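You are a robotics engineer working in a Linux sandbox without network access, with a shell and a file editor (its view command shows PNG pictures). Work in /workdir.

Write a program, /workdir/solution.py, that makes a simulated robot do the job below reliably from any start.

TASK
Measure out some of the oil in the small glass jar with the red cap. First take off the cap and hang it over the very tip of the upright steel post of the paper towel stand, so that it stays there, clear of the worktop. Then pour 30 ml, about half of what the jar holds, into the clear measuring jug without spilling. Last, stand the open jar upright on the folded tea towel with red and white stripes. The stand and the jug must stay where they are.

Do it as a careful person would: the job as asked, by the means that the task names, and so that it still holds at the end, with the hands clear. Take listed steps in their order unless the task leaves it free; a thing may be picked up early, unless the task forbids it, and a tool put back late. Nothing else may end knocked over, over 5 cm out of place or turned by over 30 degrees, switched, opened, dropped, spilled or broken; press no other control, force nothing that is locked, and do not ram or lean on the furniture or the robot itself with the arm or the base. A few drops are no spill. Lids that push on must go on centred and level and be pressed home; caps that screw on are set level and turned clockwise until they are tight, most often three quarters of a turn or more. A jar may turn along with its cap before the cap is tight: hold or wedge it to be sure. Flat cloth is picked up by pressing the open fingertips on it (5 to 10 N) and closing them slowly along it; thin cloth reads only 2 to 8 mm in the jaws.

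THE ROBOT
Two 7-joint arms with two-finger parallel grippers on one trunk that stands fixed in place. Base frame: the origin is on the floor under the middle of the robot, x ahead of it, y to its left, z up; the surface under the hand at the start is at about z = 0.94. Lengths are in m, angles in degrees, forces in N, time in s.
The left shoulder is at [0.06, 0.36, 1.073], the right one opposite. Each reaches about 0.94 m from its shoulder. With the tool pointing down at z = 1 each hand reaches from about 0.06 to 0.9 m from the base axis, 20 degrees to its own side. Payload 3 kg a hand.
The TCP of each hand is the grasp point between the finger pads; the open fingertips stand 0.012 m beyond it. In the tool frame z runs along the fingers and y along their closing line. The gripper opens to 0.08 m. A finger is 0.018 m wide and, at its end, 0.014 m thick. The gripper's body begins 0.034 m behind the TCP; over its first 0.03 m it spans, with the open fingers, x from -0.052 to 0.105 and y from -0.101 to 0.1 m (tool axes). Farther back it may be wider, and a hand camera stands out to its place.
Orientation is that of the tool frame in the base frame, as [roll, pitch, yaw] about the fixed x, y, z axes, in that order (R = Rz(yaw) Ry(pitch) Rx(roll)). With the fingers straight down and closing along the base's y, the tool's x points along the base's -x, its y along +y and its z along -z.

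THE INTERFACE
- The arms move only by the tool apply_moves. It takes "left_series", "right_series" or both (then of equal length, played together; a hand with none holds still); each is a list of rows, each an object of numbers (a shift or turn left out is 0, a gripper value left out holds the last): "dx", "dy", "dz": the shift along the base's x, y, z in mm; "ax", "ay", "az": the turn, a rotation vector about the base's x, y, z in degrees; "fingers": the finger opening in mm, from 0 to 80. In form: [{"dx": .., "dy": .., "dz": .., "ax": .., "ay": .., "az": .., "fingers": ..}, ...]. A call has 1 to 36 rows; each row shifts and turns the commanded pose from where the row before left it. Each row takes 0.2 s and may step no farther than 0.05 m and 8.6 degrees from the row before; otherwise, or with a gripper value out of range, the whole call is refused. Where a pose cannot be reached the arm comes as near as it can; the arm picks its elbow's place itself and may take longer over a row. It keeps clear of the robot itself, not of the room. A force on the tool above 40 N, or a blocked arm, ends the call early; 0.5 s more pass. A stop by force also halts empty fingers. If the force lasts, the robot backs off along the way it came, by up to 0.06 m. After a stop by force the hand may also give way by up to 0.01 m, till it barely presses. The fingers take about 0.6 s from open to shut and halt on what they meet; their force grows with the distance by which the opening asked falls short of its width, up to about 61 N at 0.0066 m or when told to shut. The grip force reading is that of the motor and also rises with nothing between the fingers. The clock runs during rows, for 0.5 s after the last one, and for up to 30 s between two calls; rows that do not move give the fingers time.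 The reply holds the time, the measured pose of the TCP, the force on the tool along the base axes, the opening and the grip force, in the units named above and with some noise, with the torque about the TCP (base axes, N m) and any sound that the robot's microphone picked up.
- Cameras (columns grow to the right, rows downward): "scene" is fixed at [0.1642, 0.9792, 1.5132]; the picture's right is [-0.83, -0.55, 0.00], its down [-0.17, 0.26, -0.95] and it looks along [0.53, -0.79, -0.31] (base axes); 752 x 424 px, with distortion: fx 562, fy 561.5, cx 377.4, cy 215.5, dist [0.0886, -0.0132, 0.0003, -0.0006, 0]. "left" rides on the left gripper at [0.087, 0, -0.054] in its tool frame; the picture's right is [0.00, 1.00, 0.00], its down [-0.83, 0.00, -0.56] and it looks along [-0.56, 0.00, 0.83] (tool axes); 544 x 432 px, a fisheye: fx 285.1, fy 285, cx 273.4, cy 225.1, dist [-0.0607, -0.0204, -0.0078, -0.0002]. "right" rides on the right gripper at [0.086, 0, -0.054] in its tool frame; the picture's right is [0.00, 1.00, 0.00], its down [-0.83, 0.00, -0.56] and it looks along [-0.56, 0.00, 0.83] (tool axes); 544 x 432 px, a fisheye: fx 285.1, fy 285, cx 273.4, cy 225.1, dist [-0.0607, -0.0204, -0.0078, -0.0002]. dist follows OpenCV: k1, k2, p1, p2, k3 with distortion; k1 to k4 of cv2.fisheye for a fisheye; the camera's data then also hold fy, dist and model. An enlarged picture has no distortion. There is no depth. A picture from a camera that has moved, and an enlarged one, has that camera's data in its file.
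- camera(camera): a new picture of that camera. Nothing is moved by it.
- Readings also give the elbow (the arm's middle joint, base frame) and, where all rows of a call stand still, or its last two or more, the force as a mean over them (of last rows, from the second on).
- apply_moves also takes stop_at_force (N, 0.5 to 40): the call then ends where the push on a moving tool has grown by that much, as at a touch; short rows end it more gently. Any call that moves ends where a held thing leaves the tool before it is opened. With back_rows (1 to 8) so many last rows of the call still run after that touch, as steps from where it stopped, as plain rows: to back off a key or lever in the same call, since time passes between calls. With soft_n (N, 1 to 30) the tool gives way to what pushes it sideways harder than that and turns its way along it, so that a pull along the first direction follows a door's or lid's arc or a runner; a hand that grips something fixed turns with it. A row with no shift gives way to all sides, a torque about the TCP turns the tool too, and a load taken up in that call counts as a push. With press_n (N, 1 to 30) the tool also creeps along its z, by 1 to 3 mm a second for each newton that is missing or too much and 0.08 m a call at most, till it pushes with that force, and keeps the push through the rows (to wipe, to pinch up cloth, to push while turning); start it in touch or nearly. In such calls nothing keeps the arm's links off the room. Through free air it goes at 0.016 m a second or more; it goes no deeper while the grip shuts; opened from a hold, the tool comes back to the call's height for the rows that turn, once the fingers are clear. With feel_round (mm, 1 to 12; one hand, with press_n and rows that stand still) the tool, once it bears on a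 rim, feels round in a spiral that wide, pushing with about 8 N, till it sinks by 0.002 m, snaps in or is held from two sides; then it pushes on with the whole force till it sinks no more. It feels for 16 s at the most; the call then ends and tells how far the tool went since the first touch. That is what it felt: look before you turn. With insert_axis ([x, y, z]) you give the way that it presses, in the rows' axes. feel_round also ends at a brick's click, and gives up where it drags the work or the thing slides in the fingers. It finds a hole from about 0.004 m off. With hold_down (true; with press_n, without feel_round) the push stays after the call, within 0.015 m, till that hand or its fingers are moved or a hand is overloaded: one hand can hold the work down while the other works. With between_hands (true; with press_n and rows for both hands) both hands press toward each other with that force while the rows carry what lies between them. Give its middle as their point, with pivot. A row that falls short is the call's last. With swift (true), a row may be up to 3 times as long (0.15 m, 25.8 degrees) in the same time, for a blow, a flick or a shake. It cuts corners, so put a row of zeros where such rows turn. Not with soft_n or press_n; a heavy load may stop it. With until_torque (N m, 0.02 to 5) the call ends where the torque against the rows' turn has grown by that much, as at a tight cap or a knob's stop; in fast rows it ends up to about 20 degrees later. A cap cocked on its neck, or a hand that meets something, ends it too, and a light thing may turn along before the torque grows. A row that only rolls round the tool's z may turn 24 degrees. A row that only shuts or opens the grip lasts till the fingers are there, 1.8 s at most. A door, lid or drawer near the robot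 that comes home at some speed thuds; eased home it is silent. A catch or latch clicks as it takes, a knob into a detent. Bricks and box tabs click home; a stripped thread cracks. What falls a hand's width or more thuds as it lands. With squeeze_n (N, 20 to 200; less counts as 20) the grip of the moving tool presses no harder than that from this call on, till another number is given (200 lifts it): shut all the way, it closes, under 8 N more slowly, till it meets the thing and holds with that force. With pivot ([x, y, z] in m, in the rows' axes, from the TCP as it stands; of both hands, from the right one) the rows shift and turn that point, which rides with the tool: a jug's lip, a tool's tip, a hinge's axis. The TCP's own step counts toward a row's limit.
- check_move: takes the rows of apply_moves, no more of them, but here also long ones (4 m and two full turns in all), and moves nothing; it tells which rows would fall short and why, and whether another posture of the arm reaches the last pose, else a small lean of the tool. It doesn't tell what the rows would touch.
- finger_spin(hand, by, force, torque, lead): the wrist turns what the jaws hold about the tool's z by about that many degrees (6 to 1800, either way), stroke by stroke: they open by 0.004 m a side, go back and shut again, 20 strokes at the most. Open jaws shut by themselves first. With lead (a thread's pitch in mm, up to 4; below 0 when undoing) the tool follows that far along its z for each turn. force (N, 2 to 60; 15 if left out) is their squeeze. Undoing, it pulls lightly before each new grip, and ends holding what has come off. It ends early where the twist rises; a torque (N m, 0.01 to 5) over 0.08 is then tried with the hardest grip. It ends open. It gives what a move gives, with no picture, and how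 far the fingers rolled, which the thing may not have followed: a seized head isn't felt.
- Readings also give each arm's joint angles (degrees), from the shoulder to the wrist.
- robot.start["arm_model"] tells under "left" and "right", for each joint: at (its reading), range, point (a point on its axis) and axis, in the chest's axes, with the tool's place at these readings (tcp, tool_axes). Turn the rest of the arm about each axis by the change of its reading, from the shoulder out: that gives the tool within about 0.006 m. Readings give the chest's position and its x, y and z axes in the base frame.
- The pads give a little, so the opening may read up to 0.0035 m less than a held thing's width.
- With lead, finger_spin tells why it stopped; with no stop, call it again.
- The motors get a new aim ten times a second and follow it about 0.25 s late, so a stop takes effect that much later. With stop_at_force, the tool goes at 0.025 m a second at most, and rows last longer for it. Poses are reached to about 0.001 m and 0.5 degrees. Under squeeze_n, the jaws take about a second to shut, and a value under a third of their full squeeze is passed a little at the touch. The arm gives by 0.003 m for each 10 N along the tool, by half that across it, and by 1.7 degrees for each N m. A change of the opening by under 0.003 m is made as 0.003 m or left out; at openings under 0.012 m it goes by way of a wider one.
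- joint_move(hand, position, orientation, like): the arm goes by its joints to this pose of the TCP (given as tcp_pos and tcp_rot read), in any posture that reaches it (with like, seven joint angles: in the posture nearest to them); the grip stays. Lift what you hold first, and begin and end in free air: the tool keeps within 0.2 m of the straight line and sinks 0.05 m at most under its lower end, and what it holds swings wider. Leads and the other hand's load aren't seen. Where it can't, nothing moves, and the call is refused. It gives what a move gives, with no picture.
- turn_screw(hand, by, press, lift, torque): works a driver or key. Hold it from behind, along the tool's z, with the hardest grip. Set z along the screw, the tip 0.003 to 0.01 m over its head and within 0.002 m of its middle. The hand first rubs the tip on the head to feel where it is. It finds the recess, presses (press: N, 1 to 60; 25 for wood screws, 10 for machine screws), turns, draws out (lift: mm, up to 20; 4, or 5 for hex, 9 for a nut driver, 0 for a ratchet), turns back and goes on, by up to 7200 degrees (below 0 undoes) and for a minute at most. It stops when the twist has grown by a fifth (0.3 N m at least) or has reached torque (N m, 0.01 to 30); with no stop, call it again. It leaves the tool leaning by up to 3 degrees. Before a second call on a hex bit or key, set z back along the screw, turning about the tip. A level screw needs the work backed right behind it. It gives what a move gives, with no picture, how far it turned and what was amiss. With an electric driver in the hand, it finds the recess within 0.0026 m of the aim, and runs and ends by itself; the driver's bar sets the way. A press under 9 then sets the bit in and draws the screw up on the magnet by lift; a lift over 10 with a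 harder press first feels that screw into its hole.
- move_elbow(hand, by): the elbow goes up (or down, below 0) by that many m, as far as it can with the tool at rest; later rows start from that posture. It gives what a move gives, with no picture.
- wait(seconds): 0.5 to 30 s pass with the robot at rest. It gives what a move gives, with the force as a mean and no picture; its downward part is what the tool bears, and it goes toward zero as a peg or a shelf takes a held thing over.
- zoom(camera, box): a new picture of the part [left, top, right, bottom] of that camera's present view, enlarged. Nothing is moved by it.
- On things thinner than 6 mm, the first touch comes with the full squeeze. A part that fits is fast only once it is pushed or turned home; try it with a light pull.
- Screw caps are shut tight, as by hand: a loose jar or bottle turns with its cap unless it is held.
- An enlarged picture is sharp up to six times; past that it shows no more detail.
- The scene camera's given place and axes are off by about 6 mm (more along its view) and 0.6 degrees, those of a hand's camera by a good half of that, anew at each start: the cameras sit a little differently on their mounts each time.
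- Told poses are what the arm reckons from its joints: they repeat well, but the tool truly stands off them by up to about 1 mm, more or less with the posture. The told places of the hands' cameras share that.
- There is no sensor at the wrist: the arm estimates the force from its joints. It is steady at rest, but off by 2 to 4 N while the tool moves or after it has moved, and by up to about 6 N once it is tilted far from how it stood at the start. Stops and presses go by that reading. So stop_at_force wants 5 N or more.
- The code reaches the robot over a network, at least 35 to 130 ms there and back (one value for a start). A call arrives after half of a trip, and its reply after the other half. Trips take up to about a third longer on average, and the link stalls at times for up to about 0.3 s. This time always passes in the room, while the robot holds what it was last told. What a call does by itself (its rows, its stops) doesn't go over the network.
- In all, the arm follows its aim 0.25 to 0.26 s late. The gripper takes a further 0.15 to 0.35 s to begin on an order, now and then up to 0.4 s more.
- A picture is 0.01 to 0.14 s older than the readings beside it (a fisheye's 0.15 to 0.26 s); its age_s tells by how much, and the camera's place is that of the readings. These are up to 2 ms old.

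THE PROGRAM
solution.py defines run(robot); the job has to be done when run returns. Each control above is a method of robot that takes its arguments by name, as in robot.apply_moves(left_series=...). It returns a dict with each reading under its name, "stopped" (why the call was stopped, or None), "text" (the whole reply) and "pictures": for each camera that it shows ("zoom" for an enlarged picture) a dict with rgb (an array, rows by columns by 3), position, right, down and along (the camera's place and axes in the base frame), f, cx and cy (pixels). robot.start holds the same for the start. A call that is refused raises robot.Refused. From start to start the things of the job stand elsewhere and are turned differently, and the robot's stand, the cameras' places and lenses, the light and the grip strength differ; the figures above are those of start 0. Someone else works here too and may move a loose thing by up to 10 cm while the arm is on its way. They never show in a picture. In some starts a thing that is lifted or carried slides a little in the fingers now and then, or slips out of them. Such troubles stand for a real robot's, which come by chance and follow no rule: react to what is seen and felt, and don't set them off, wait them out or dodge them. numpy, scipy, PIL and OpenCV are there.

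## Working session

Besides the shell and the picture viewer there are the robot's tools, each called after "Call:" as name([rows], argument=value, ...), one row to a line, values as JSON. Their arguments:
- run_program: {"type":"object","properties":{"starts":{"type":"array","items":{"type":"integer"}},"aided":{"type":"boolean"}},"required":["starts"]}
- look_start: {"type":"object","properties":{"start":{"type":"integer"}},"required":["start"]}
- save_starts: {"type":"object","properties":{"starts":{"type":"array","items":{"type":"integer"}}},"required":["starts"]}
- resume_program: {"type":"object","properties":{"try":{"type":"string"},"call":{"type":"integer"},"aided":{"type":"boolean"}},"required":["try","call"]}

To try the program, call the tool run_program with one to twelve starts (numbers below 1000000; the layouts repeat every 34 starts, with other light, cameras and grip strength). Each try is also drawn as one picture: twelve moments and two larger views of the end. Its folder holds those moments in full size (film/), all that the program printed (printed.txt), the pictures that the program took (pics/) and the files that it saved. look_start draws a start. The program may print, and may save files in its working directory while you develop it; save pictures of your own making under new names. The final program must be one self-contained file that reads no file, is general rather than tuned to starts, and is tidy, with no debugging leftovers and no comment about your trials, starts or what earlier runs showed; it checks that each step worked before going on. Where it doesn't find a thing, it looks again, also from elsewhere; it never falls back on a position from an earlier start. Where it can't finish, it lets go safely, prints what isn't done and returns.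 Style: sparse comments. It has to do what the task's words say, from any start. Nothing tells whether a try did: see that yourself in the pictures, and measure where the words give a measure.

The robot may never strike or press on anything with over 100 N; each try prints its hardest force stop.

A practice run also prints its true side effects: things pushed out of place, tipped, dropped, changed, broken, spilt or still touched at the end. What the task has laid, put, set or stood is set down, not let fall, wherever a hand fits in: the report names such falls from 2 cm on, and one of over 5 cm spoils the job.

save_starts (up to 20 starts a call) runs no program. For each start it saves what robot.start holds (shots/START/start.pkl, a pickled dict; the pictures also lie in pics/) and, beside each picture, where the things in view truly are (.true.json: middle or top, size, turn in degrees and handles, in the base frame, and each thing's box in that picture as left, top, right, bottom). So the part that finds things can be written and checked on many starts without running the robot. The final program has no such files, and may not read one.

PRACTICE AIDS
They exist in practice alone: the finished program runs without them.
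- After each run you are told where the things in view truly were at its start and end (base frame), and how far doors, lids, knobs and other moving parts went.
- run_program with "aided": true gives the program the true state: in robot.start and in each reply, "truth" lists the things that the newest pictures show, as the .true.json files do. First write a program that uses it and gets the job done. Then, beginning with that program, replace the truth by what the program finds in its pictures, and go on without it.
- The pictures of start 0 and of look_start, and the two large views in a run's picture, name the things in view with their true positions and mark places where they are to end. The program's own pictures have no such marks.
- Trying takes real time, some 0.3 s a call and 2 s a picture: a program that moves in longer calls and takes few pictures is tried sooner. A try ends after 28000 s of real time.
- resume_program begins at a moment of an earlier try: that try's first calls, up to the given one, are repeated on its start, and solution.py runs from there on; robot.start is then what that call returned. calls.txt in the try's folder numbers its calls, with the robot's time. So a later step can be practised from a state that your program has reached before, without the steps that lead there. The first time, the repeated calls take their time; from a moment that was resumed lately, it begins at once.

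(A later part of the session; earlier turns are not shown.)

View /workdir/v/a.jpg

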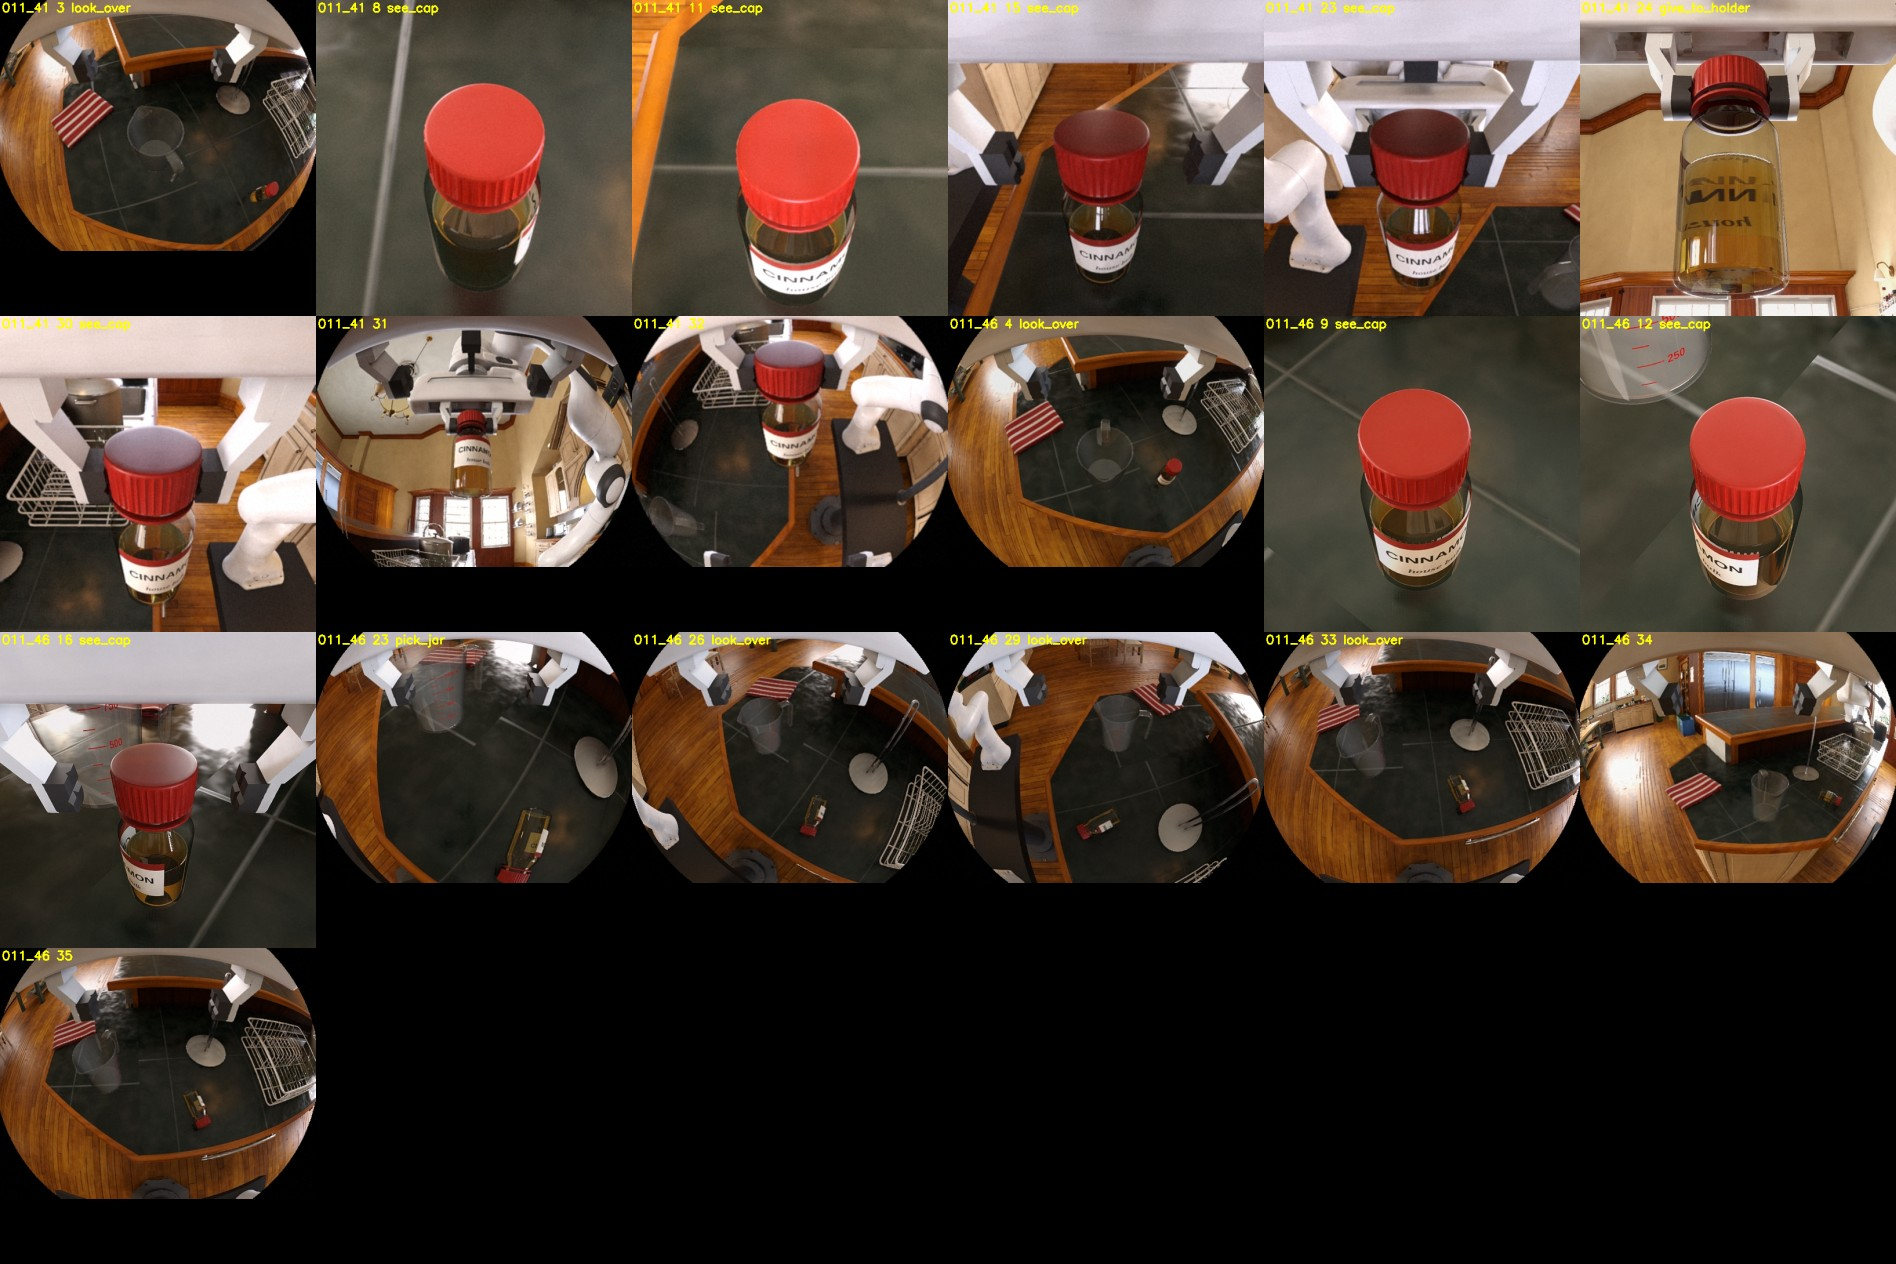

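```bash
cd /workdir; ls; ls runs; wc -l src/*.py; cat src/a_geom.py src/b_arm.py src/c_cam.py
```

```text
__pycache__
fake.py
ff.sh
isl.pkl
lay.py
lg.py
mk.sh
mm.py
mont.py
old
pics
runs
shots
solution.py
src
start0
t2.py
t4.py
tv.py
ut.py
v
003_start0
004_start24
005_start24
006_start24
007_start24
008_start1
009_start1
010_start18
010_start19
010_start32
010_start6
011_start34
011_start36
011_start39
011_start40
011_start41
011_start46
   56 src/a_geom.py
   97 src/b_arm.py
   49 src/c_cam.py
  142 src/d_plan.py
  135 src/e_rig.py
  258 src/f_find.py
  112 src/g_eyes.py
  384 src/h_job.py
  104 src/i_run.py
 1337 total
"""Uncap the oil jar, hang the cap on the post, pour 30 ml into the jug, stand the jar on the towel."""
import itertools
import warnings

import cv2
import numpy as np
from scipy import ndimage, optimize
from scipy.sparse import csgraph
from scipy.spatial import distance
from scipy.spatial.transform import Rotation

UP = np.array([0.0, 0.0, 1.0])
OTHER = {"left": "right", "right": "left"}


class Trouble(Exception):
    """A step could not be done."""


# ---------------------------------------------------------------- geometry

def unit(v):
    v = np.asarray(v, float)
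    return v / np.linalg.norm(v, axis=-1, keepdims=True)


def heading(azimuth):
    a = np.radians(azimuth)
    return np.stack([np.cos(a), np.sin(a), 0 * a], -1)


def azimuth_of(v):
    return float(np.degrees(np.arctan2(v[1], v[0])))


def turn(axis, degrees):
    return Rotation.from_rotvec(unit(axis) * np.radians(degrees)).as_matrix()


def tool_axes(azimuth, pitch):
    """Fingers pointing along azimuth and pitched down, closing level, camera on the lower side."""
    z = heading(azimuth) * np.cos(np.radians(pitch)) - UP * np.sin(np.radians(pitch))
    y = heading(azimuth + 90)
    return np.column_stack([np.cross(y, z), y, z])


def between(a, b, share):
    """The pose that lies a share of the way from pose a to pose b."""
    w = Rotation.from_matrix(b[1] @ a[1].T).as_rotvec()
    return a[0] + share * (b[0] - a[0]), Rotation.from_rotvec(share * w).as_matrix() @ a[1]


def gap(a, b):
    """Distance in m and angle in degrees between two poses."""
    return np.linalg.norm(b[0] - a[0]), np.degrees(Rotation.from_matrix(b[1] @ a[1].T).magnitude())


# ---------------------------------------------------------------- arm model

STRAIGHT_UP = np.radians([0, 0, 0, 0, 0, 180, 0])
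# Link number, centre from the shoulder with the arm straight up, radius.
LINK_BALLS = np.array([
    [2, 0, 0, .12, .06], [2, 0, 0, .17, .06],
    [3, 0, 0, .22, .06], [3, .03, .02, .27, .058], [3, .083, .06, .316, .056], [3, .083, .01, .316, .056],
    [4, .083, -.06, .316, .056], [4, .03, -.015, .37, .058], [4, 0, 0, .42, .06],
    [5, 0, 0, .47, .058], [5, 0, .04, .52, .05], [5, 0, .075, .57, .038], [5, 0, .085, .63, .04],
    [5, 0, .082, .7, .05], [5, 0, .035, .7, .054],
    [6, 0, -.005, .7, .05], [6, .045, 0, .69, .05], [6, .088, 0, .735, .046], [6, .088, 0, .69, .048]])
# Centre in the tool frame and radius; the last four are the fingers.
HAND_BALLS = np.array(
    [[0, y, z, .027] for y in (-.078, -.04, 0, .04, .078) for z in (-.056, -.08)]
    + [[0, 0, -.125, .047], [0, 0, -.16, .047], [0, .062, -.122, .028], [0, -.062, -.122, .028],
       [-.036, 0, -.058, .025], [.09, 0, -.057, .02], [.06, 0, -.078, .013],
       [0, .047, 0, .013], [0, -.047, 0, .013], [0, .053, -.02, .016], [0, -.053, -.02, .016]])


class Arm:
    """Kinematics of one arm; every method takes a stack of postures in radians."""

    def __init__(self, start, hand):
        model = start["arm_model"][hand]
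        axes, origin = np.array(start["chest axes"]).T, np.array(start["chest position"])
        self.limits = np.radians(model["range"]).T
        self.at = np.radians(model["at"])
        self.points = np.array(model["point"]) @ axes.T + origin
        self.axes = unit(np.array(model["axis"]) @ axes.T)
        self.tcp = axes @ model["tcp"] + origin
        self.tool = Rotation.from_matrix(axes @ np.array(model["tool_axes"]).T).as_matrix()
        self.shoulder = self.points[0]
        R, t = self.links(STRAIGHT_UP)
        link = LINK_BALLS[:, 0].astype(int)
        centres = np.einsum("sji,sj->si", R[0, link], LINK_BALLS[:, 1:4] + self.shoulder - t[0, link])
        self.ball_link = np.r_[link, np.full(len(HAND_BALLS), 7)]
        self.ball_at = np.vstack([centres, HAND_BALLS[:, :3] @ self.tool.T + self.tcp])
        self.radii = np.r_[LINK_BALLS[:, 4], HAND_BALLS[:, 3]]

    def links(self, q):
        q = np.atleast_2d(q)
        R, t = [np.tile(np.eye(3), (len(q), 1, 1))], [np.zeros((len(q), 3))]
        for point, axis, angle in zip(self.points, self.axes, (q - self.at).T):
            K = np.cross(np.eye(3), axis)
            r = np.eye(3) + np.sin(angle)[:, None, None] * K + (1 - np.cos(angle))[:, None, None] * (K @ K)
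            t.append(t[-1] + np.einsum("nij,nj->ni", R[-1], point - r @ point))
            R.append(R[-1] @ r)
        return np.stack(R, 1), np.stack(t, 1)

    def pose(self, q):
        R, t = self.links(q)
        return R[:, 7] @ self.tcp + t[:, 7], R[:, 7] @ self.tool

    def balls(self, q):
        R, t = self.links(q)
        return np.einsum("nsij,sj->nsi", R[:, self.ball_link], self.ball_at) + t[:, self.ball_link]

    def solve(self, pose, seeds, steps=60):
        """The postures nearest to the seeds that give the pose, and which of them truly do."""
        q = np.array(np.atleast_2d(seeds), float)
        low, high = self.limits[0] + 0.05, self.limits[1] - 0.05
        for _ in range(steps):
            R, t = self.links(q)
            tcp = R[:, 7] @ self.tcp + t[:, 7]
            twist = Rotation.from_matrix(pose[1] @ (R[:, 7] @ self.tool).transpose(0, 2, 1)).as_rotvec()
            miss = np.hstack([pose[0] - tcp, 0.3 * twist])
            good = np.linalg.norm(miss, axis=1) < 3e-4
            if good.all():
                break
            axes = np.einsum("nkij,kj->nki", R[:, :7], self.axes)
            points = np.einsum("nkij,kj->nki", R[:, :7], self.points) + t[:, :7]
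            J = np.concatenate([np.cross(axes, tcp[:, None] - points), 0.3 * axes], axis=2)
            step = (J @ np.linalg.solve(J.transpose(0, 2, 1) @ J + 2e-4 * np.eye(6), miss[..., None]))[..., 0]
            step *= np.minimum(1, 0.35 / (np.abs(step).max(1, keepdims=True) + 1e-9))
            q = np.clip(q + step * ~good[:, None], low, high)
        return q, good

    def follow(self, q, poses):
        """The postures along straight moves through the poses, and which of the runs get through."""
        q = np.atleast_2d(q)
        last = tuple(x[0] for x in self.pose(q[:1]))
        path, good = [q], np.ones(len(q), bool)
        for pose in poses:
            distance, angle = gap(last, pose)
            count = int(max(distance / 0.025, angle / 8)) + 1
            for share in np.arange(1, count + 1) / count:
                q, reached = self.solve(between(last, pose, share), q, steps=10)
                good &= reached
                path.append(q)
            last = pose
        return np.stack(path, 1), good

    def slack(self, q):
        """How far the nearest joint is from its limit."""
        return np.minimum(q - self.limits[0], self.limits[1] - q).min(-1)


# ---------------------------------------------------------------- pictures

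def project(picture, points):
    """Pixel places of points; those behind the camera fall far outside."""
    d = np.asarray(points, float) - picture["position"]
    x, y, z = d @ picture["right"], d @ picture["down"], d @ picture["along"]
    k = picture.get("dist")
    if picture.get("model") == "fisheye":
        r = np.hypot(x, y) + 1e-12
        t = np.arctan2(r, z)
        seen = t < 1.15
        scale = t * np.polyval([k[3], k[2], k[1], k[0], 1], t * t) / r
    else:
        seen = z > 0.5 * np.hypot(x, y) if k is not None else z > 1e-3
        scale = 1 / np.maximum(z, 1e-3)
        if k is not None:
            scale = scale * np.polyval([k[4], k[1], k[0], 1], (x * x + y * y) * scale ** 2)
    u = picture["cx"] + picture["f"] * x * scale
    v = picture["cy"] + picture.get("fy", picture["f"]) * y * scale
    return np.where(seen[..., None], np.stack([u, v], -1), -1e4)


def sample(picture, points, image=None):
    """Colours at a two-dimensional array of points, nan where the picture shows nothing."""
    image = picture["rgb"] if image is None else image
    uv = project(picture, points).astype(np.float32)
    return cv2.remap(image.astype(np.float32), uv[..., 0], uv[..., 1], cv2.INTER_LINEAR,
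                     borderValue=(np.nan,) * 4)


def level_grid(centre, half, step, z):
    """Points of a level square; rows run along x and columns along y."""
    ticks = np.arange(-round(half / step), round(half / step) + 1) * step
    x, y = np.meshgrid(centre[0] + ticks, centre[1] + ticks, indexing="ij")
    return np.dstack([x, y, np.full_like(x, z)])


def unhidden(picture, image):
    """The image with nan where the robot, its load or the lens's rim is in the way."""
    hidden = np.zeros(image.shape, np.uint8)
    for centre, radius in zip(*picture["balls"]):
        span = np.linalg.norm(centre - picture["position"])
        u, v = project(picture, centre)
        if span > 1.2 * radius and u > -1e3:
            cv2.circle(hidden, (int(u), int(v)), int(picture["f"] * np.arcsin(radius / span)), 1, -1)
    rows, columns = np.indices(image.shape)
    hidden[np.hypot(columns - picture["cx"], rows - picture["cy"]) > 0.93 * picture["f"]] = 1
    return np.where(hidden, np.nan, image)
```

```bash
cd /workdir; cat src/d_plan.py src/e_rig.py
```

```text
# ---------------------------------------------------------------- planning

WORKTOP = 0.94
# The island's furniture, from the worktop's front corner: x range, y range, top.
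FURNITURE = np.array([[0.495, 1.10, -3.0, 0.105, 1.14],     # raised bar
                      [0.055, 0.39, -0.84, -0.39, 1.08],    # dish rack
                      [0.000, 0.50, -3.0, -0.84, 1.35]])    # pots and tap
MAST = (-0.05, 0.0, 0.045, 1.7)
LEAST_ROOM = 0.008
GOOD_ROOM = 0.04
LEAST_UPRIGHT = np.cos(np.radians(35))
ELBOW_UP = np.radians([15, -15, 0])


class Planner:
    """Chooses postures and paths that keep clear of the room and of the other arm."""

    def __init__(self, start):
        self.arms = {hand: Arm(start, hand) for hand in OTHER}
        self.q = {hand: np.radians(start[hand + "_joint angles"]) for hand in OTHER}
        self.load = {hand: np.zeros((0, 4)) for hand in OTHER}
        self.island = None
        self.columns = {"mast": MAST}
        self.random = np.random.default_rng(1)

    def balls(self, hand, q):
        arm, load = self.arms[hand], self.load[hand]
        tcp, axes = arm.pose(q)
        held = tcp[:, None] + np.einsum("nij,sj->nsi", axes, load[:, :3])
        return np.hstack([arm.balls(q), held]), np.r_[arm.radii, load[:, 3]]

    def room(self, hand, q, meeting=()):
        """The least clearance of each posture. What is named in meeting may touch fingers and load."""
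        arm = self.arms[hand]
        at, radii = self.balls(hand, q)
        body = slice(0, len(arm.radii) - 4)
        z = at[..., 2]

        def least(name, distance):
            return (distance - radii)[:, body if name in meeting else slice(None)].min(1)

        def outside(*excess):
            excess = np.stack(excess)
            return np.linalg.norm(np.maximum(excess, 0), axis=0) + np.minimum(excess.max(0), 0)

        found = [least("worktop", z - WORKTOP)]
        if self.island is not None:
            x, y = np.moveaxis((at - self.island[0]) @ self.island[1], -1, 0)[:2]
            found += [least("furniture", outside(np.maximum(x0 - x, x - x1), np.maximum(y0 - y, y - y1), z - top))
                      for x0, x1, y0, y1, top in FURNITURE]
        for name, (x, y, radius, top) in self.columns.items():
            found.append(least(name, outside(np.hypot(at[..., 0] - x, at[..., 1] - y) - radius, z - top)))
        if "alone" not in meeting:
            others, other_radii = self.balls(OTHER[hand], self.q[OTHER[hand]])
            if "hand" in meeting:
                others, other_radii = others[:, body], other_radii[body]
            apart = distance.cdist(at.reshape(-1, 3), others[0]) - other_radii
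            found.append(least("hand", apart.min(1).reshape(z.shape)))
        trunk = arm.shoulder - np.outer([0, 0.1, 0.2], UP)
        far = np.r_[arm.ball_link, np.full(len(self.load[hand]), 7)] >= 6
        own = np.concatenate([at[:, :3], np.broadcast_to(trunk, (len(at), 3, 3))], axis=1)
        apart = np.linalg.norm(at[:, far, None] - own[:, None], axis=-1) - radii[far, None] - 0.075
        return np.min(found + [apart.min((1, 2))], axis=0)

    def seeds(self, hand, count):
        arm = self.arms[hand]
        spread = self.random.uniform(-1, 1, (count, 7)) * np.radians([70, 45, 70, 45, 120, 50, 150])
        return np.vstack([self.q[hand], spread + np.radians([20, 0, 0, 90, 0, 60, -45])]).clip(*arm.limits)

    def choose(self, hand, options, meeting=(), seeds=24):
        """Of (penalty, poses) options, the best one and the posture to begin its straight moves in."""
        arm, best = self.arms[hand], None
        for index in sorted(range(len(options)), key=lambda i: options[i][0]):
            penalty, poses = options[index]
            if best is not None and penalty >= best[0]:
                break
            if max(np.linalg.norm(p - arm.shoulder) for p, _ in poses) > 0.945:
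                continue
            q, good = arm.solve(poses[-1], self.seeds(hand, seeds), steps=40)
            q = q[good & (q[:, 3] > np.radians(36))]
            if len(q):
                q = q[self.room(hand, q, meeting) > LEAST_ROOM]
            if not len(q):
                continue
            path, good = arm.follow(q, poses[-2::-1])
            room = self.room(hand, path.reshape(-1, 7), meeting).reshape(path.shape[:2]).min(1)
            good &= (room > LEAST_ROOM) & (path[..., 3].min(1) > np.radians(36))
            cost = (penalty + 3 * np.maximum(0, 1 - room / GOOD_ROOM) ** 2
                    + 2 * np.maximum(0, 1 - arm.slack(path).min(1) / 0.3) ** 2
                    + 0.15 * np.linalg.norm(path[:, -1] - self.q[hand], axis=1)
                    + 0.25 * np.square(path[:, -1, :3] - ELBOW_UP).sum(1))
            for i in np.flatnonzero(good):
                if best is None or cost[i] < best[0]:
                    best = (cost[i], index, path[i, -1], room[i])
        return best

    def route(self, hand, goal, upright=None):
        """Postures that lead to the goal by straight moves of the joints, with a load's axis kept upright."""
        ends = np.array([self.q[hand], goal])
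        at_ends = self.room(hand, ends) - 0.004

        def free(a, b, margin):
            q = np.linspace(a, b, int(np.abs(b - a).max() / 0.04) + 2)
            if upright is not None and (self.arms[hand].pose(q)[1] @ upright)[:, 2].min() < LEAST_UPRIGHT:
                return False
            need = (at_ends + 0.04 * np.abs(q[:, None] - ends).max(-1)).min(1)
            return (self.room(hand, q) >= np.minimum(margin, need)).all()

        for margin, count in ((0.04, 0), (0.04, 8), (0.025, 20), (0.012, 40)):
            vias = self.vias(hand, ends, upright, count)
            nodes = np.vstack([ends, vias[self.room(hand, vias) > margin]]) if len(vias) else ends
            lengths, checked = distance.cdist(nodes, nodes) + 0.5, set()
            while len(checked) < 300:
                before = csgraph.dijkstra(lengths, indices=0, return_predecessors=True)[1]
                if before[1] < 0:
                    break
                path = [1]
                while path[0]:
                    path.insert(0, before[path[0]])
                for edge in set(zip(path, path[1:])) - checked:
                    checked.add(edge)
                    if not free(*nodes[list(edge)], margin):
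                        lengths[edge] = 0
                        break
                else:
                    return list(nodes[path[1:]])
        return None

    def vias(self, hand, ends, upright, count):
        """Postures between two others, with the hand drawn up and back."""
        arm, found = self.arms[hand], [np.zeros((0, 7))]
        for q in np.repeat(np.linspace(*ends, 5), count, axis=0):
            tcp, axes = (x[0] for x in arm.pose(q))
            if upright is not None:
                axes = Rotation.align_vectors([UP], [axes @ upright])[0].as_matrix() @ axes
            up, back, inward = self.random.uniform(0, 1, 3) ** 2
            tcp = tcp + 0.2 * up * UP - 0.1 * back * axes[:, 2] + 0.25 * inward * (arm.shoulder - tcp)
            pose = tcp + self.random.normal(0, 0.02, 3), turn(UP, self.random.normal(0, 12)) @ axes
            q, good = arm.solve(pose, q + self.random.normal(0, 0.15, (2, 7)), steps=20)
            found.append(q[good][:1])
        return np.vstack(found)
# ---------------------------------------------------------------- driving

ROW_KEYS = ("dx", "dy", "dz", "ax", "ay", "az")


class Rig(Planner):
    """The robot itself, with the poses it was last told."""

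    def __init__(self, robot):
        super().__init__(robot.start)
        self.robot, self.reading, self.at_rest = robot, robot.start, True
        self.told = {hand: self.pose(hand) for hand in OTHER}
        self.missed = {}
        self.upright = {hand: None for hand in OTHER}
        self.lens = {hand: robot.start["pictures"][hand] for hand in OTHER}
        self.lens_pose = dict(self.told)
        self.lens_shift = {hand: np.zeros(3) for hand in OTHER}

    def call(self, name, **arguments):
        try:
            reply = getattr(self.robot, name)(**arguments)
        except self.robot.Refused as refusal:
            raise Trouble(f"{name} was refused: {refusal}")
        if "left_tcp_pos" in reply:
            self.reading = reply
            for hand in OTHER:
                self.q[hand] = np.radians(reply[hand + "_joint angles"])
                self.missed[hand] = gap(self.told[hand], self.pose(hand))
                if self.missed[hand][0] > 0.0014 or self.missed[hand][1] > 1:
                    self.told[hand] = self.pose(hand)
        self.at_rest = name in ("wait", "camera", "zoom")
        return reply

    def pose(self, hand):
        angles = self.reading[hand + "_tcp_rot"]
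        return np.array(self.reading[hand + "_tcp_pos"]), Rotation.from_euler("xyz", angles, True).as_matrix()

    def width(self, hand):
        return self.reading[hand + "_grip_width"]

    def play(self, hand, poses, **options):
        """One row to each pose. Tells why the rows were stopped, if they were."""
        for first in range(0, len(poses), 36):
            rows = []
            for pose in poses[first:first + 36]:
                last, self.told[hand] = self.told[hand], pose
                twist = Rotation.from_matrix(pose[1] @ last[1].T).as_rotvec()
                rows.append(dict(zip(ROW_KEYS, map(float, np.r_[1000 * (pose[0] - last[0]), np.degrees(twist)]))))
            stopped = self.call("apply_moves", **{hand + "_series": rows}, **options)["stopped"]
            if stopped or self.missed[hand][0] > 0.008 or self.missed[hand][1] > 5:
                self.told[hand] = self.pose(hand)
                return stopped or "the pose was not reached"
        return None

    def slide(self, hand, pose, step=0.02, swing=6, **options):
        """An eased straight move that must get through."""
        distance, angle = gap(self.told[hand], pose)
        ticks = np.linspace(0, 1, int(1.5 * max(distance / step, angle / swing)) + 2)[1:]
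        stopped = self.play(hand, [between(self.told[hand], pose, t * t * (3 - 2 * t)) for t in ticks], **options)
        if stopped:
            raise Trouble(f"the {hand} hand was stopped: {stopped}")

    def feel(self, hand, shift, force, step=0.002):
        """A slow straight move. Tells whether it met that force."""
        place, axes = self.told[hand]
        ticks = np.linspace(0, 1, int(np.linalg.norm(shift) / step) + 2)[1:]
        return self.play(hand, [(place + t * shift, axes) for t in ticks], stop_at_force=force) is not None

    def grip(self, hand, millimetres, squeeze=200):
        self.call("apply_moves", **{hand + "_series": [{"fingers": millimetres}, {}, {}, {}]}, squeeze_n=squeeze)
        return self.width(hand)

    def travel(self, hand, goal):
        """Go to a posture by short moves of the joints. False if the arm took another on the way."""
        if np.abs(goal - self.q[hand]).max() < 0.03:
            return True
        route = self.route(hand, goal, self.upright[hand])
        if route is None:
            raise Trouble(f"no free way for the {hand} arm")
        for last, via in zip([self.q[hand]] + route, route):
            for q in np.linspace(last, via, int(np.abs(via - last).max() / 0.9) + 2)[1:]:
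                place, axes = self.told[hand] = tuple(x[0] for x in self.arms[hand].pose(q))
                with warnings.catch_warnings():
                    warnings.simplefilter("ignore")
                    angles = Rotation.from_matrix(axes).as_euler("xyz", degrees=True)
                stopped = self.call("joint_move", hand=hand, position=place.tolist(), orientation=angles.tolist(),
                                    like=np.degrees(q).tolist())["stopped"]
                if stopped:
                    raise Trouble(f"the {hand} arm was stopped: {stopped}")
                if np.abs(self.q[hand] - q).max() > 0.2:
                    return False
        return True

    def reach(self, hand, options, meeting=()):
        """Go to the first pose of the best (penalty, poses) option and return its poses."""
        for _ in range(4):
            best = self.choose(hand, options, meeting) or self.choose(hand, options, meeting, seeds=90)
            if best is None:
                break
            if self.travel(hand, best[2]):
                poses = options[best[1]][1]
                if np.any(np.array(gap(self.told[hand], poses[0])) > (0.001, 0.5)):
                    self.slide(hand, poses[0])
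                return poses
        raise Trouble(f"the {hand} hand cannot reach its work")

    def view(self, hand):
        """The hand camera as it stands now, with the pixels of its first picture."""
        (place, axes), (first_place, first_axes) = self.pose(hand), self.lens_pose[hand]
        view = dict(self.lens[hand])
        for key in ("right", "down", "along"):
            view[key] = axes @ first_axes.T @ view[key]
        view["position"] = place + axes @ first_axes.T @ (view["position"] - first_place)
        return view

    def look(self, hand, at=None, size=0.0):
        """A picture from a hand, enlarged to show a ball of that size if one is given."""
        if not self.at_rest:
            self.call("wait", seconds=0.5)
        if at is None:
            picture = self.call("camera", camera=hand)["pictures"][hand]
        else:
            view = self.view(hand)
            height, width = view["rgb"].shape[:2]
            half = np.clip(view["f"] * size / 2 / np.linalg.norm(at - view["position"]), 45, height / 2 - 1)
            u, v = np.clip(project(view, at), half, [width - half, height - half])
            box = [int(u - half), int(v - half), int(u + half), int(v + half)]
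            picture = self.call("zoom", camera=hand, box=box)["pictures"]["zoom"]
        return self.framed(hand, picture)

    def framed(self, hand, picture):
        """The picture with its camera's true place, and the balls of the robot that may hide things in it."""
        balls = [self.balls(side, self.q[side]) for side in OTHER]
        return dict(picture, position=picture["position"] + self.pose(hand)[1] @ self.lens_shift[hand],
                    balls=(np.vstack([at[0] for at, _ in balls]), np.hstack([radii for _, radii in balls])))
```

```bash
cd /workdir; cat src/f_find.py
```

```text
# ---------------------------------------------------------------- finding things

JAR_RADIUS, JAR_HEIGHT, NECK_RADIUS, OIL_RADIUS = 0.023, 0.103, 0.0163, 0.0207
RING_RADIUS, RING_HEIGHT, BAND_HEIGHT, LABEL_HALF = 0.018, 0.0855, 0.0605, 70
CAP_RADIUS, CAP_TOP, LOOSE_CAP_TOP = 0.0195, 0.106, 0.110
POST_HEIGHT, LOOP_RADIUS, WIRE_RADIUS, DISC_HEIGHT = 0.314, 0.012, 0.003, 0.007
JUG_HEIGHT, TOWEL_HEIGHT, TOWEL_HALF = 0.145, 0.014, np.array([0.083, 0.108])
# Upright shapes, placed by the middle of their top: top radius, bottom radius, height.
LOOSE_CAP = (CAP_RADIUS, CAP_RADIUS, 0.018)
SHUT_CAP = (CAP_RADIUS, CAP_RADIUS, 0.022)
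DISC = (0.075, 0.075, 0.004)
JUG = (0.059, 0.044, JUG_HEIGHT)
# The edge of the dark worktop, from its front corner.
WORKTOP_EDGE = np.array([[0, -0.6], [0, 0], [0.235, 0.35], [0.745, 0.35], [0.93, 0.13]])
LEVEL = np.eye(3)[:2]


def channels(picture):
    return np.moveaxis(cv2.GaussianBlur(picture["rgb"].astype(np.float32), (0, 0), 0.7), -1, 0)


def redness(picture):
    r, g, b = channels(picture)
    return np.clip(((r - g - 1.5 * np.maximum(g - b, 0)) / (r + g + 15) - 0.05) / 0.3, 0, 1)


def warmth(picture):
    r, _, b = channels(picture)
    return np.clip(((r - b) / (r + b + 20) - 0.15) / 0.2, 0, 1)


def brightness(picture):
    return np.log(channels(picture).mean(0) + 8)


def sideways(picture, place):
    return unit(np.cross(UP, picture["position"] - place))


def spread(centre, spans, step):
    """A grid of places that reaches from the centre as far as each span, either way."""
    ticks = [np.linspace(-1, 1, 2 * round(np.linalg.norm(span) / step) + 1) for span in spans]
    return centre + np.stack(np.meshgrid(*ticks), -1).reshape(-1, len(spans)) @ spans


def best_of(score, places):
    scores = np.concatenate([score(part) for part in np.array_split(places, len(places) // 2000 + 1)])
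    return places[scores.argmax()], scores.max()


def polish(score, start, moves):
    """The values near the start that score best, among those that the moves lead to."""
    simplex = np.vstack([np.zeros(len(moves)), np.eye(len(moves))])
    found = optimize.minimize(lambda v: -score((start + v @ moves)[None])[0], simplex[0], method="Nelder-Mead",
                              options={"initial_simplex": simplex, "xatol": 0.02, "fatol": 1e-3})
    return start + found.x @ moves, -found.fun


def locate(score, guess, spans, step):
    return polish(score, best_of(score, spread(guess, spans, step))[0], step * unit(spans))


def outline(eye, tops, shape, count=40):
    """Points on the outline of a shape seen from the eye, their outward directions and their weights."""
    top_radius, low_radius, height = shape
    sight = eye - tops[:, None]
    spokes = heading(np.arange(count) * 360 / count)
    slope = (top_radius - low_radius) / height
    front = (sight * spokes).sum(-1) - top_radius > slope * sight[..., 2]
    along = np.cross(UP, spokes) * 2 * np.pi / count
    level = np.hypot(sight[..., 0], sight[..., 1])
    grazing = np.arccos(np.clip((top_radius + slope * sight[..., 2]) / (level + 1e-9), -1, 1))
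    angles = np.arctan2(sight[..., 1], sight[..., 0]) + grazing * np.repeat([-1, 1], 8)
    sides = heading(np.degrees(angles))
    depth = np.tile(np.arange(0.5, 8), 2)[:, None] * height / 8
    parts = [(top_radius * spokes, top_radius * along, spokes + UP, front != (sight[..., 2] > 0)),
             (low_radius * spokes - height * UP, low_radius * along, spokes - UP, front != (sight[..., 2] < -height)),
             ((top_radius - slope * depth) * sides - depth * UP, UP * height / 8, sides, grazing > 0 * angles)]
    points, runs, outward = (np.hstack([np.broadcast_to(part[i], part[3].shape + (3,)) for part in parts])
                             for i in range(3))
    across = np.cross(runs, unit(sight - points))
    length = np.linalg.norm(across, axis=-1) + 1e-12
    across *= (np.sign((across * outward).sum(-1)) / length)[..., None]
    return tops[:, None] + points, across, length * np.hstack([part[3] for part in parts])


def contrast(views, tops, shape, reach, limit=1.0):
    """How much more the images hold inside the shape's outline than outside it, for each top."""
    total = weights = 0
    for picture, image in views:
        points, across, weight = outline(picture["position"], tops, shape)
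        step = sample(picture, points - reach * across, image) - sample(picture, points + reach * across, image)
        weight = weight / weight.sum(1, keepdims=True)
        total = total + (weight * np.nan_to_num(np.clip(step / limit, -1, 1))).sum(1)
        weights = weights + (weight * np.where(np.isnan(step), 0.4, 1)).sum(1)
    return total / weights


def find_island(pictures):
    """The worktop's front corner and axes, from its warm wooden edge."""
    points, normals = [], []
    for a, b in zip(WORKTOP_EDGE, WORKTOP_EDGE[1:]):
        for share in np.arange(0.01, np.linalg.norm(b - a), 0.02):
            points.append([*(a + share * unit(b - a)), 0])
            normals.append(np.cross(UP, [*unit(b - a), 0]))
    views = [(picture, warmth(picture)) for picture in pictures]

    def score(places, yaw, reach):
        total = 0
        for (picture, image), side in itertools.product(views, (1, -1)):
            edge = places[:, None] + (points + side * reach * np.array(normals)) @ turn(UP, yaw).T
            total = total + side * np.nan_to_num(sample(picture, edge, image), nan=0.5).mean(1)
        return total / len(views)

    places = spread([0.3, 0, WORKTOP], [[0.4], [0.6]] * LEVEL, 0.02)
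    (corner, _), yaw = max(((best_of(lambda p: score(p, yaw, 0.018), places), yaw) for yaw in range(-60, 61, 3)),
                           key=lambda found: found[0][1])
    found, fit = polish(lambda v: score(v[:, :3], v[0, 3], 0.008), np.r_[corner, yaw],
                        np.diag([0.01, 0.01, 0, 1])[[0, 1, 3]])
    return (found[:3] * [1, 1, 0], turn(UP, found[3])), fit


def on_worktop(island, places):
    x, y = np.moveaxis((places - island[0]) @ island[1], -1, 0)[:2]
    return (x > -0.02) & (x < 0.85) & (y > -0.47) & (y < 0.37) & (y < 1.49 * x + 0.03) & ((x < 0.51) | (y > 0.09))


def worktop_places(island, height, step):
    places = spread(island[0] + island[1] @ [0.4, 0, WORKTOP + height], 0.6 * LEVEL, step)
    return places[on_worktop(island, places)]


def find_cap(pictures, island):
    views = [(picture, unhidden(picture, redness(picture))) for picture in pictures]
    top, _ = best_of(lambda p: contrast(views, p, SHUT_CAP, 0.009), worktop_places(island, CAP_TOP, 0.006))
    return polish(lambda p: contrast(views, p, SHUT_CAP, 0.005), top, 0.003 * LEVEL)


def find_stand(pictures, island):
    """The tip of the post, from the bright disc that it stands on."""
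    views = [(picture, unhidden(picture, brightness(picture))) for picture in pictures]
    top, _ = best_of(lambda p: contrast(views, p, DISC, 0.007, 0.3), worktop_places(island, DISC_HEIGHT, 0.006))
    top, fit = polish(lambda p: contrast(views, p, DISC, 0.004, 0.5), top, 0.003 * LEVEL)
    return top + (POST_HEIGHT - DISC_HEIGHT) * UP, fit


def find_jug(pictures, island, post, near=None, within=0.0):
    """The middle of the jug's rim, from the faint sheen of its wall."""
    views = [(picture, unhidden(picture, brightness(picture))) for picture in pictures]
    places = worktop_places(island, JUG_HEIGHT, 0.005) if near is None else spread(near, within * LEVEL, 0.005)
    places = places[np.linalg.norm((places - post)[:, :2], axis=1) > 0.11]
    top, _ = best_of(lambda p: contrast(views, p, JUG, 0.005, 0.12), places)
    return polish(lambda p: contrast(views, p, JUG, 0.004, 0.12), top, 0.003 * LEVEL)


def find_towel(pictures, island):
    """The middle of the striped towel's top and its axes, and the share of it that shows."""
    step = 0.004
    grid = level_grid(island[0] + island[1] @ [0.4, 0, 0], 0.56, step, WORKTOP + 0.003)
    red = np.ma.masked_invalid([sample(p, grid, unhidden(p, redness(p))) for p in pictures]).max(0)
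    cloth = cv2.morphologyEx(red.filled(0) * on_worktop(island, grid), cv2.MORPH_CLOSE, np.ones((9, 9)))
    votes = np.where(red.mask, 0, 2 * np.minimum(1.5 * cloth, 1) - 1)
    found = []
    for yaw in range(0, 180, 4):
        inside = (np.abs(level_grid([0, 0], 0.14, step, 0) @ turn(UP, yaw))[..., :2] < TOWEL_HALF).all(-1)
        fit = cv2.GaussianBlur(cv2.filter2D(votes, -1, inside / inside.sum()), (0, 0), 2)
        found.append((fit.max(), yaw, grid.reshape(-1, 3)[fit.argmax()]))
    fit, yaw, middle = max(found, key=lambda item: item[0])
    return (np.r_[middle[:2], WORKTOP + TOWEL_HEIGHT], turn(UP, yaw)), fit


def fit_cap(picture, guess, shape, spans):
    """The cap's top within the spans about the guess, and how well it shows."""
    views = [(picture, cv2.morphologyEx(redness(picture), cv2.MORPH_CLOSE, np.ones((5, 11))))]
    return locate(lambda p: (contrast(views, p, shape, 0.0008) + contrast(views, p, shape, 0.0025)) / 2,
                  guess, spans, 0.0015)


def fit_ring(picture, foot):
    """Where the red ring under the neck puts the open jar's foot, and how well it shows."""
    red = cv2.GaussianBlur(redness(picture), (0, 0), 1)
    spokes, side = heading(np.arange(0, 360, 10)), sideways(picture, foot)
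    across = unit(np.cross(np.cross(UP, spokes), picture["position"] - foot - RING_HEIGHT * UP))
    weight = 1.5 + spokes @ np.cross(side, UP)

    def score(feet):
        ring = feet[:, None] + RING_HEIGHT * UP + RING_RADIUS * spokes
        on, inside, outside = (np.nan_to_num(sample(picture, ring + r * across, red)) for r in (0, -0.0026, 0.0026))
        return (on - (inside + outside) / 2 - np.minimum(inside, outside) / 2) @ weight / weight.sum()

    return locate(score, foot, np.array([0.012 * side, 0.03 * UP]), 0.0005)


def fit_label(picture, foot):
    """Which way the label faces, where the red band along its top puts the jar's foot, and how much of it shows."""
    angles, facing = np.arange(-60, 61, 5), azimuth_of(picture["position"] - foot)
    feet = spread(foot, np.array([0.008 * sideways(picture, foot), 0.014 * UP]), 0.0005)
    red = redness(picture)
    white = np.clip(channels(picture).min(0) / np.quantile(picture["rgb"], 0.6), 0, 1)

    def along(image, height):
        points = feet[:, None] + (BAND_HEIGHT + height) * UP + JAR_RADIUS * heading(facing + angles)
        return np.nan_to_num(sample(picture, points, image))

    band = ((along(red, -0.0015) + along(red, 0.0015)) / 2 * (1 - along(red, 0.0038) / 2)
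            * along(white, -0.0038) * (1 - along(red, -0.0038)))
    turns = np.arange(-180, 180, 5)
    covered = np.abs((angles - turns[:, None] + 180) % 360 - 180) < LABEL_HALF
    scores = (band - 0.35) * np.cos(np.radians(angles)) @ covered.T
    best = scores.max(1).argmax()
    if scores.max() < 0.7:
        return facing + 180, foot, 0.0
    likely = turns[scores[best] > scores.max() - 1e-6]
    return facing + azimuth_of(heading(likely).sum(0)), feet[best], band[best].mean()


def fit_level(picture, foot, low, high):
    """The height of the oil above the jar's foot, seen from a little below, and how well it shows."""
    _, g, b = channels(picture)
    heights = np.arange(low - 0.004, high + 0.004, 0.0001)
    spokes = heading(azimuth_of(picture["position"] - foot) + np.arange(-45, 46, 2))
    points = foot + heights[:, None, None] * UP + OIL_RADIUS * spokes
    yellow = np.nan_to_num(sample(picture, points, np.clip((g - b) / (g + b + 10), 0, 0.45)))
    below, above = (ndimage.uniform_filter1d(yellow, 21, 0, origin=origin) for origin in (10, -10))
    step = np.quantile(below - above, 0.6, axis=1)[40:-40]
    return heights[40 + step.argmax()], step.max()


def fit_post(pictures, guess):
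    """The tip of the post, a loop of six-sided wire, and how well its edges show."""
    bend = np.radians(np.r_[np.zeros(7), np.arange(15, 180, 25), np.full(7, 180)])[:, None, None]
    drop = np.r_[np.arange(7), np.zeros(7), np.arange(7)[::-1]][:, None, None] * 0.007 + LOOP_RADIUS + WIRE_RADIUS
    round_wire = np.radians(np.arange(0, 360, 30))[:, None]
    ridge = np.arange(12) % 2 == 0
    images = [np.log(np.dstack(channels(picture)) + 12) for picture in pictures]

    def score(tips, yaw):
        radial, normal = np.cos(bend) * heading(yaw) + np.sin(bend) * UP, heading(yaw + 90)
        outward, run = np.cos(round_wire) * radial + np.sin(round_wire) * normal, np.cross(normal, radial)
        middle = LOOP_RADIUS * radial - drop * UP
        points = middle + WIRE_RADIUS * outward * np.where(ridge, 1, 0.87)[:, None]
        behind, total = points - middle[::-1], 0
        for picture, image in zip(pictures, images):
            sight = unit(picture["position"] - guess)
            across = np.broadcast_to(unit(np.cross(run, sight)), points.shape)
            facing = (outward * np.cross(across, run)).sum(-1)
            shown = (behind @ sight > -2 * WIRE_RADIUS) | (np.abs(behind @ np.cross(UP, sight)) > 0.8 * WIRE_RADIUS)
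            for used, weight in ((shown & ridge & (facing > -0.5), 1), (shown & ~ridge & (facing > 0.5), -0.5)):
                one, two = (sample(picture, tips[:, None] + points[used] + r * across[used], image)
                            for r in (-0.0004, 0.0004))
                total = total + weight * np.tanh(np.nan_to_num(np.abs(one - two).mean(-1)) / 0.25).mean(1)
        return total / len(pictures)

    tips = spread(guess, 0.015 * LEVEL, 0.0007)
    (tip, _), yaw = max(((best_of(lambda p: score(p, yaw), tips), yaw) for yaw in range(0, 180, 4)),
                        key=lambda found: found[0][1])
    found, fit = polish(lambda v: score(v[:, :3], v[0, 3]), np.r_[tip, yaw], np.diag([0.0005] * 3 + [2]))
    return found[:3], fit
```

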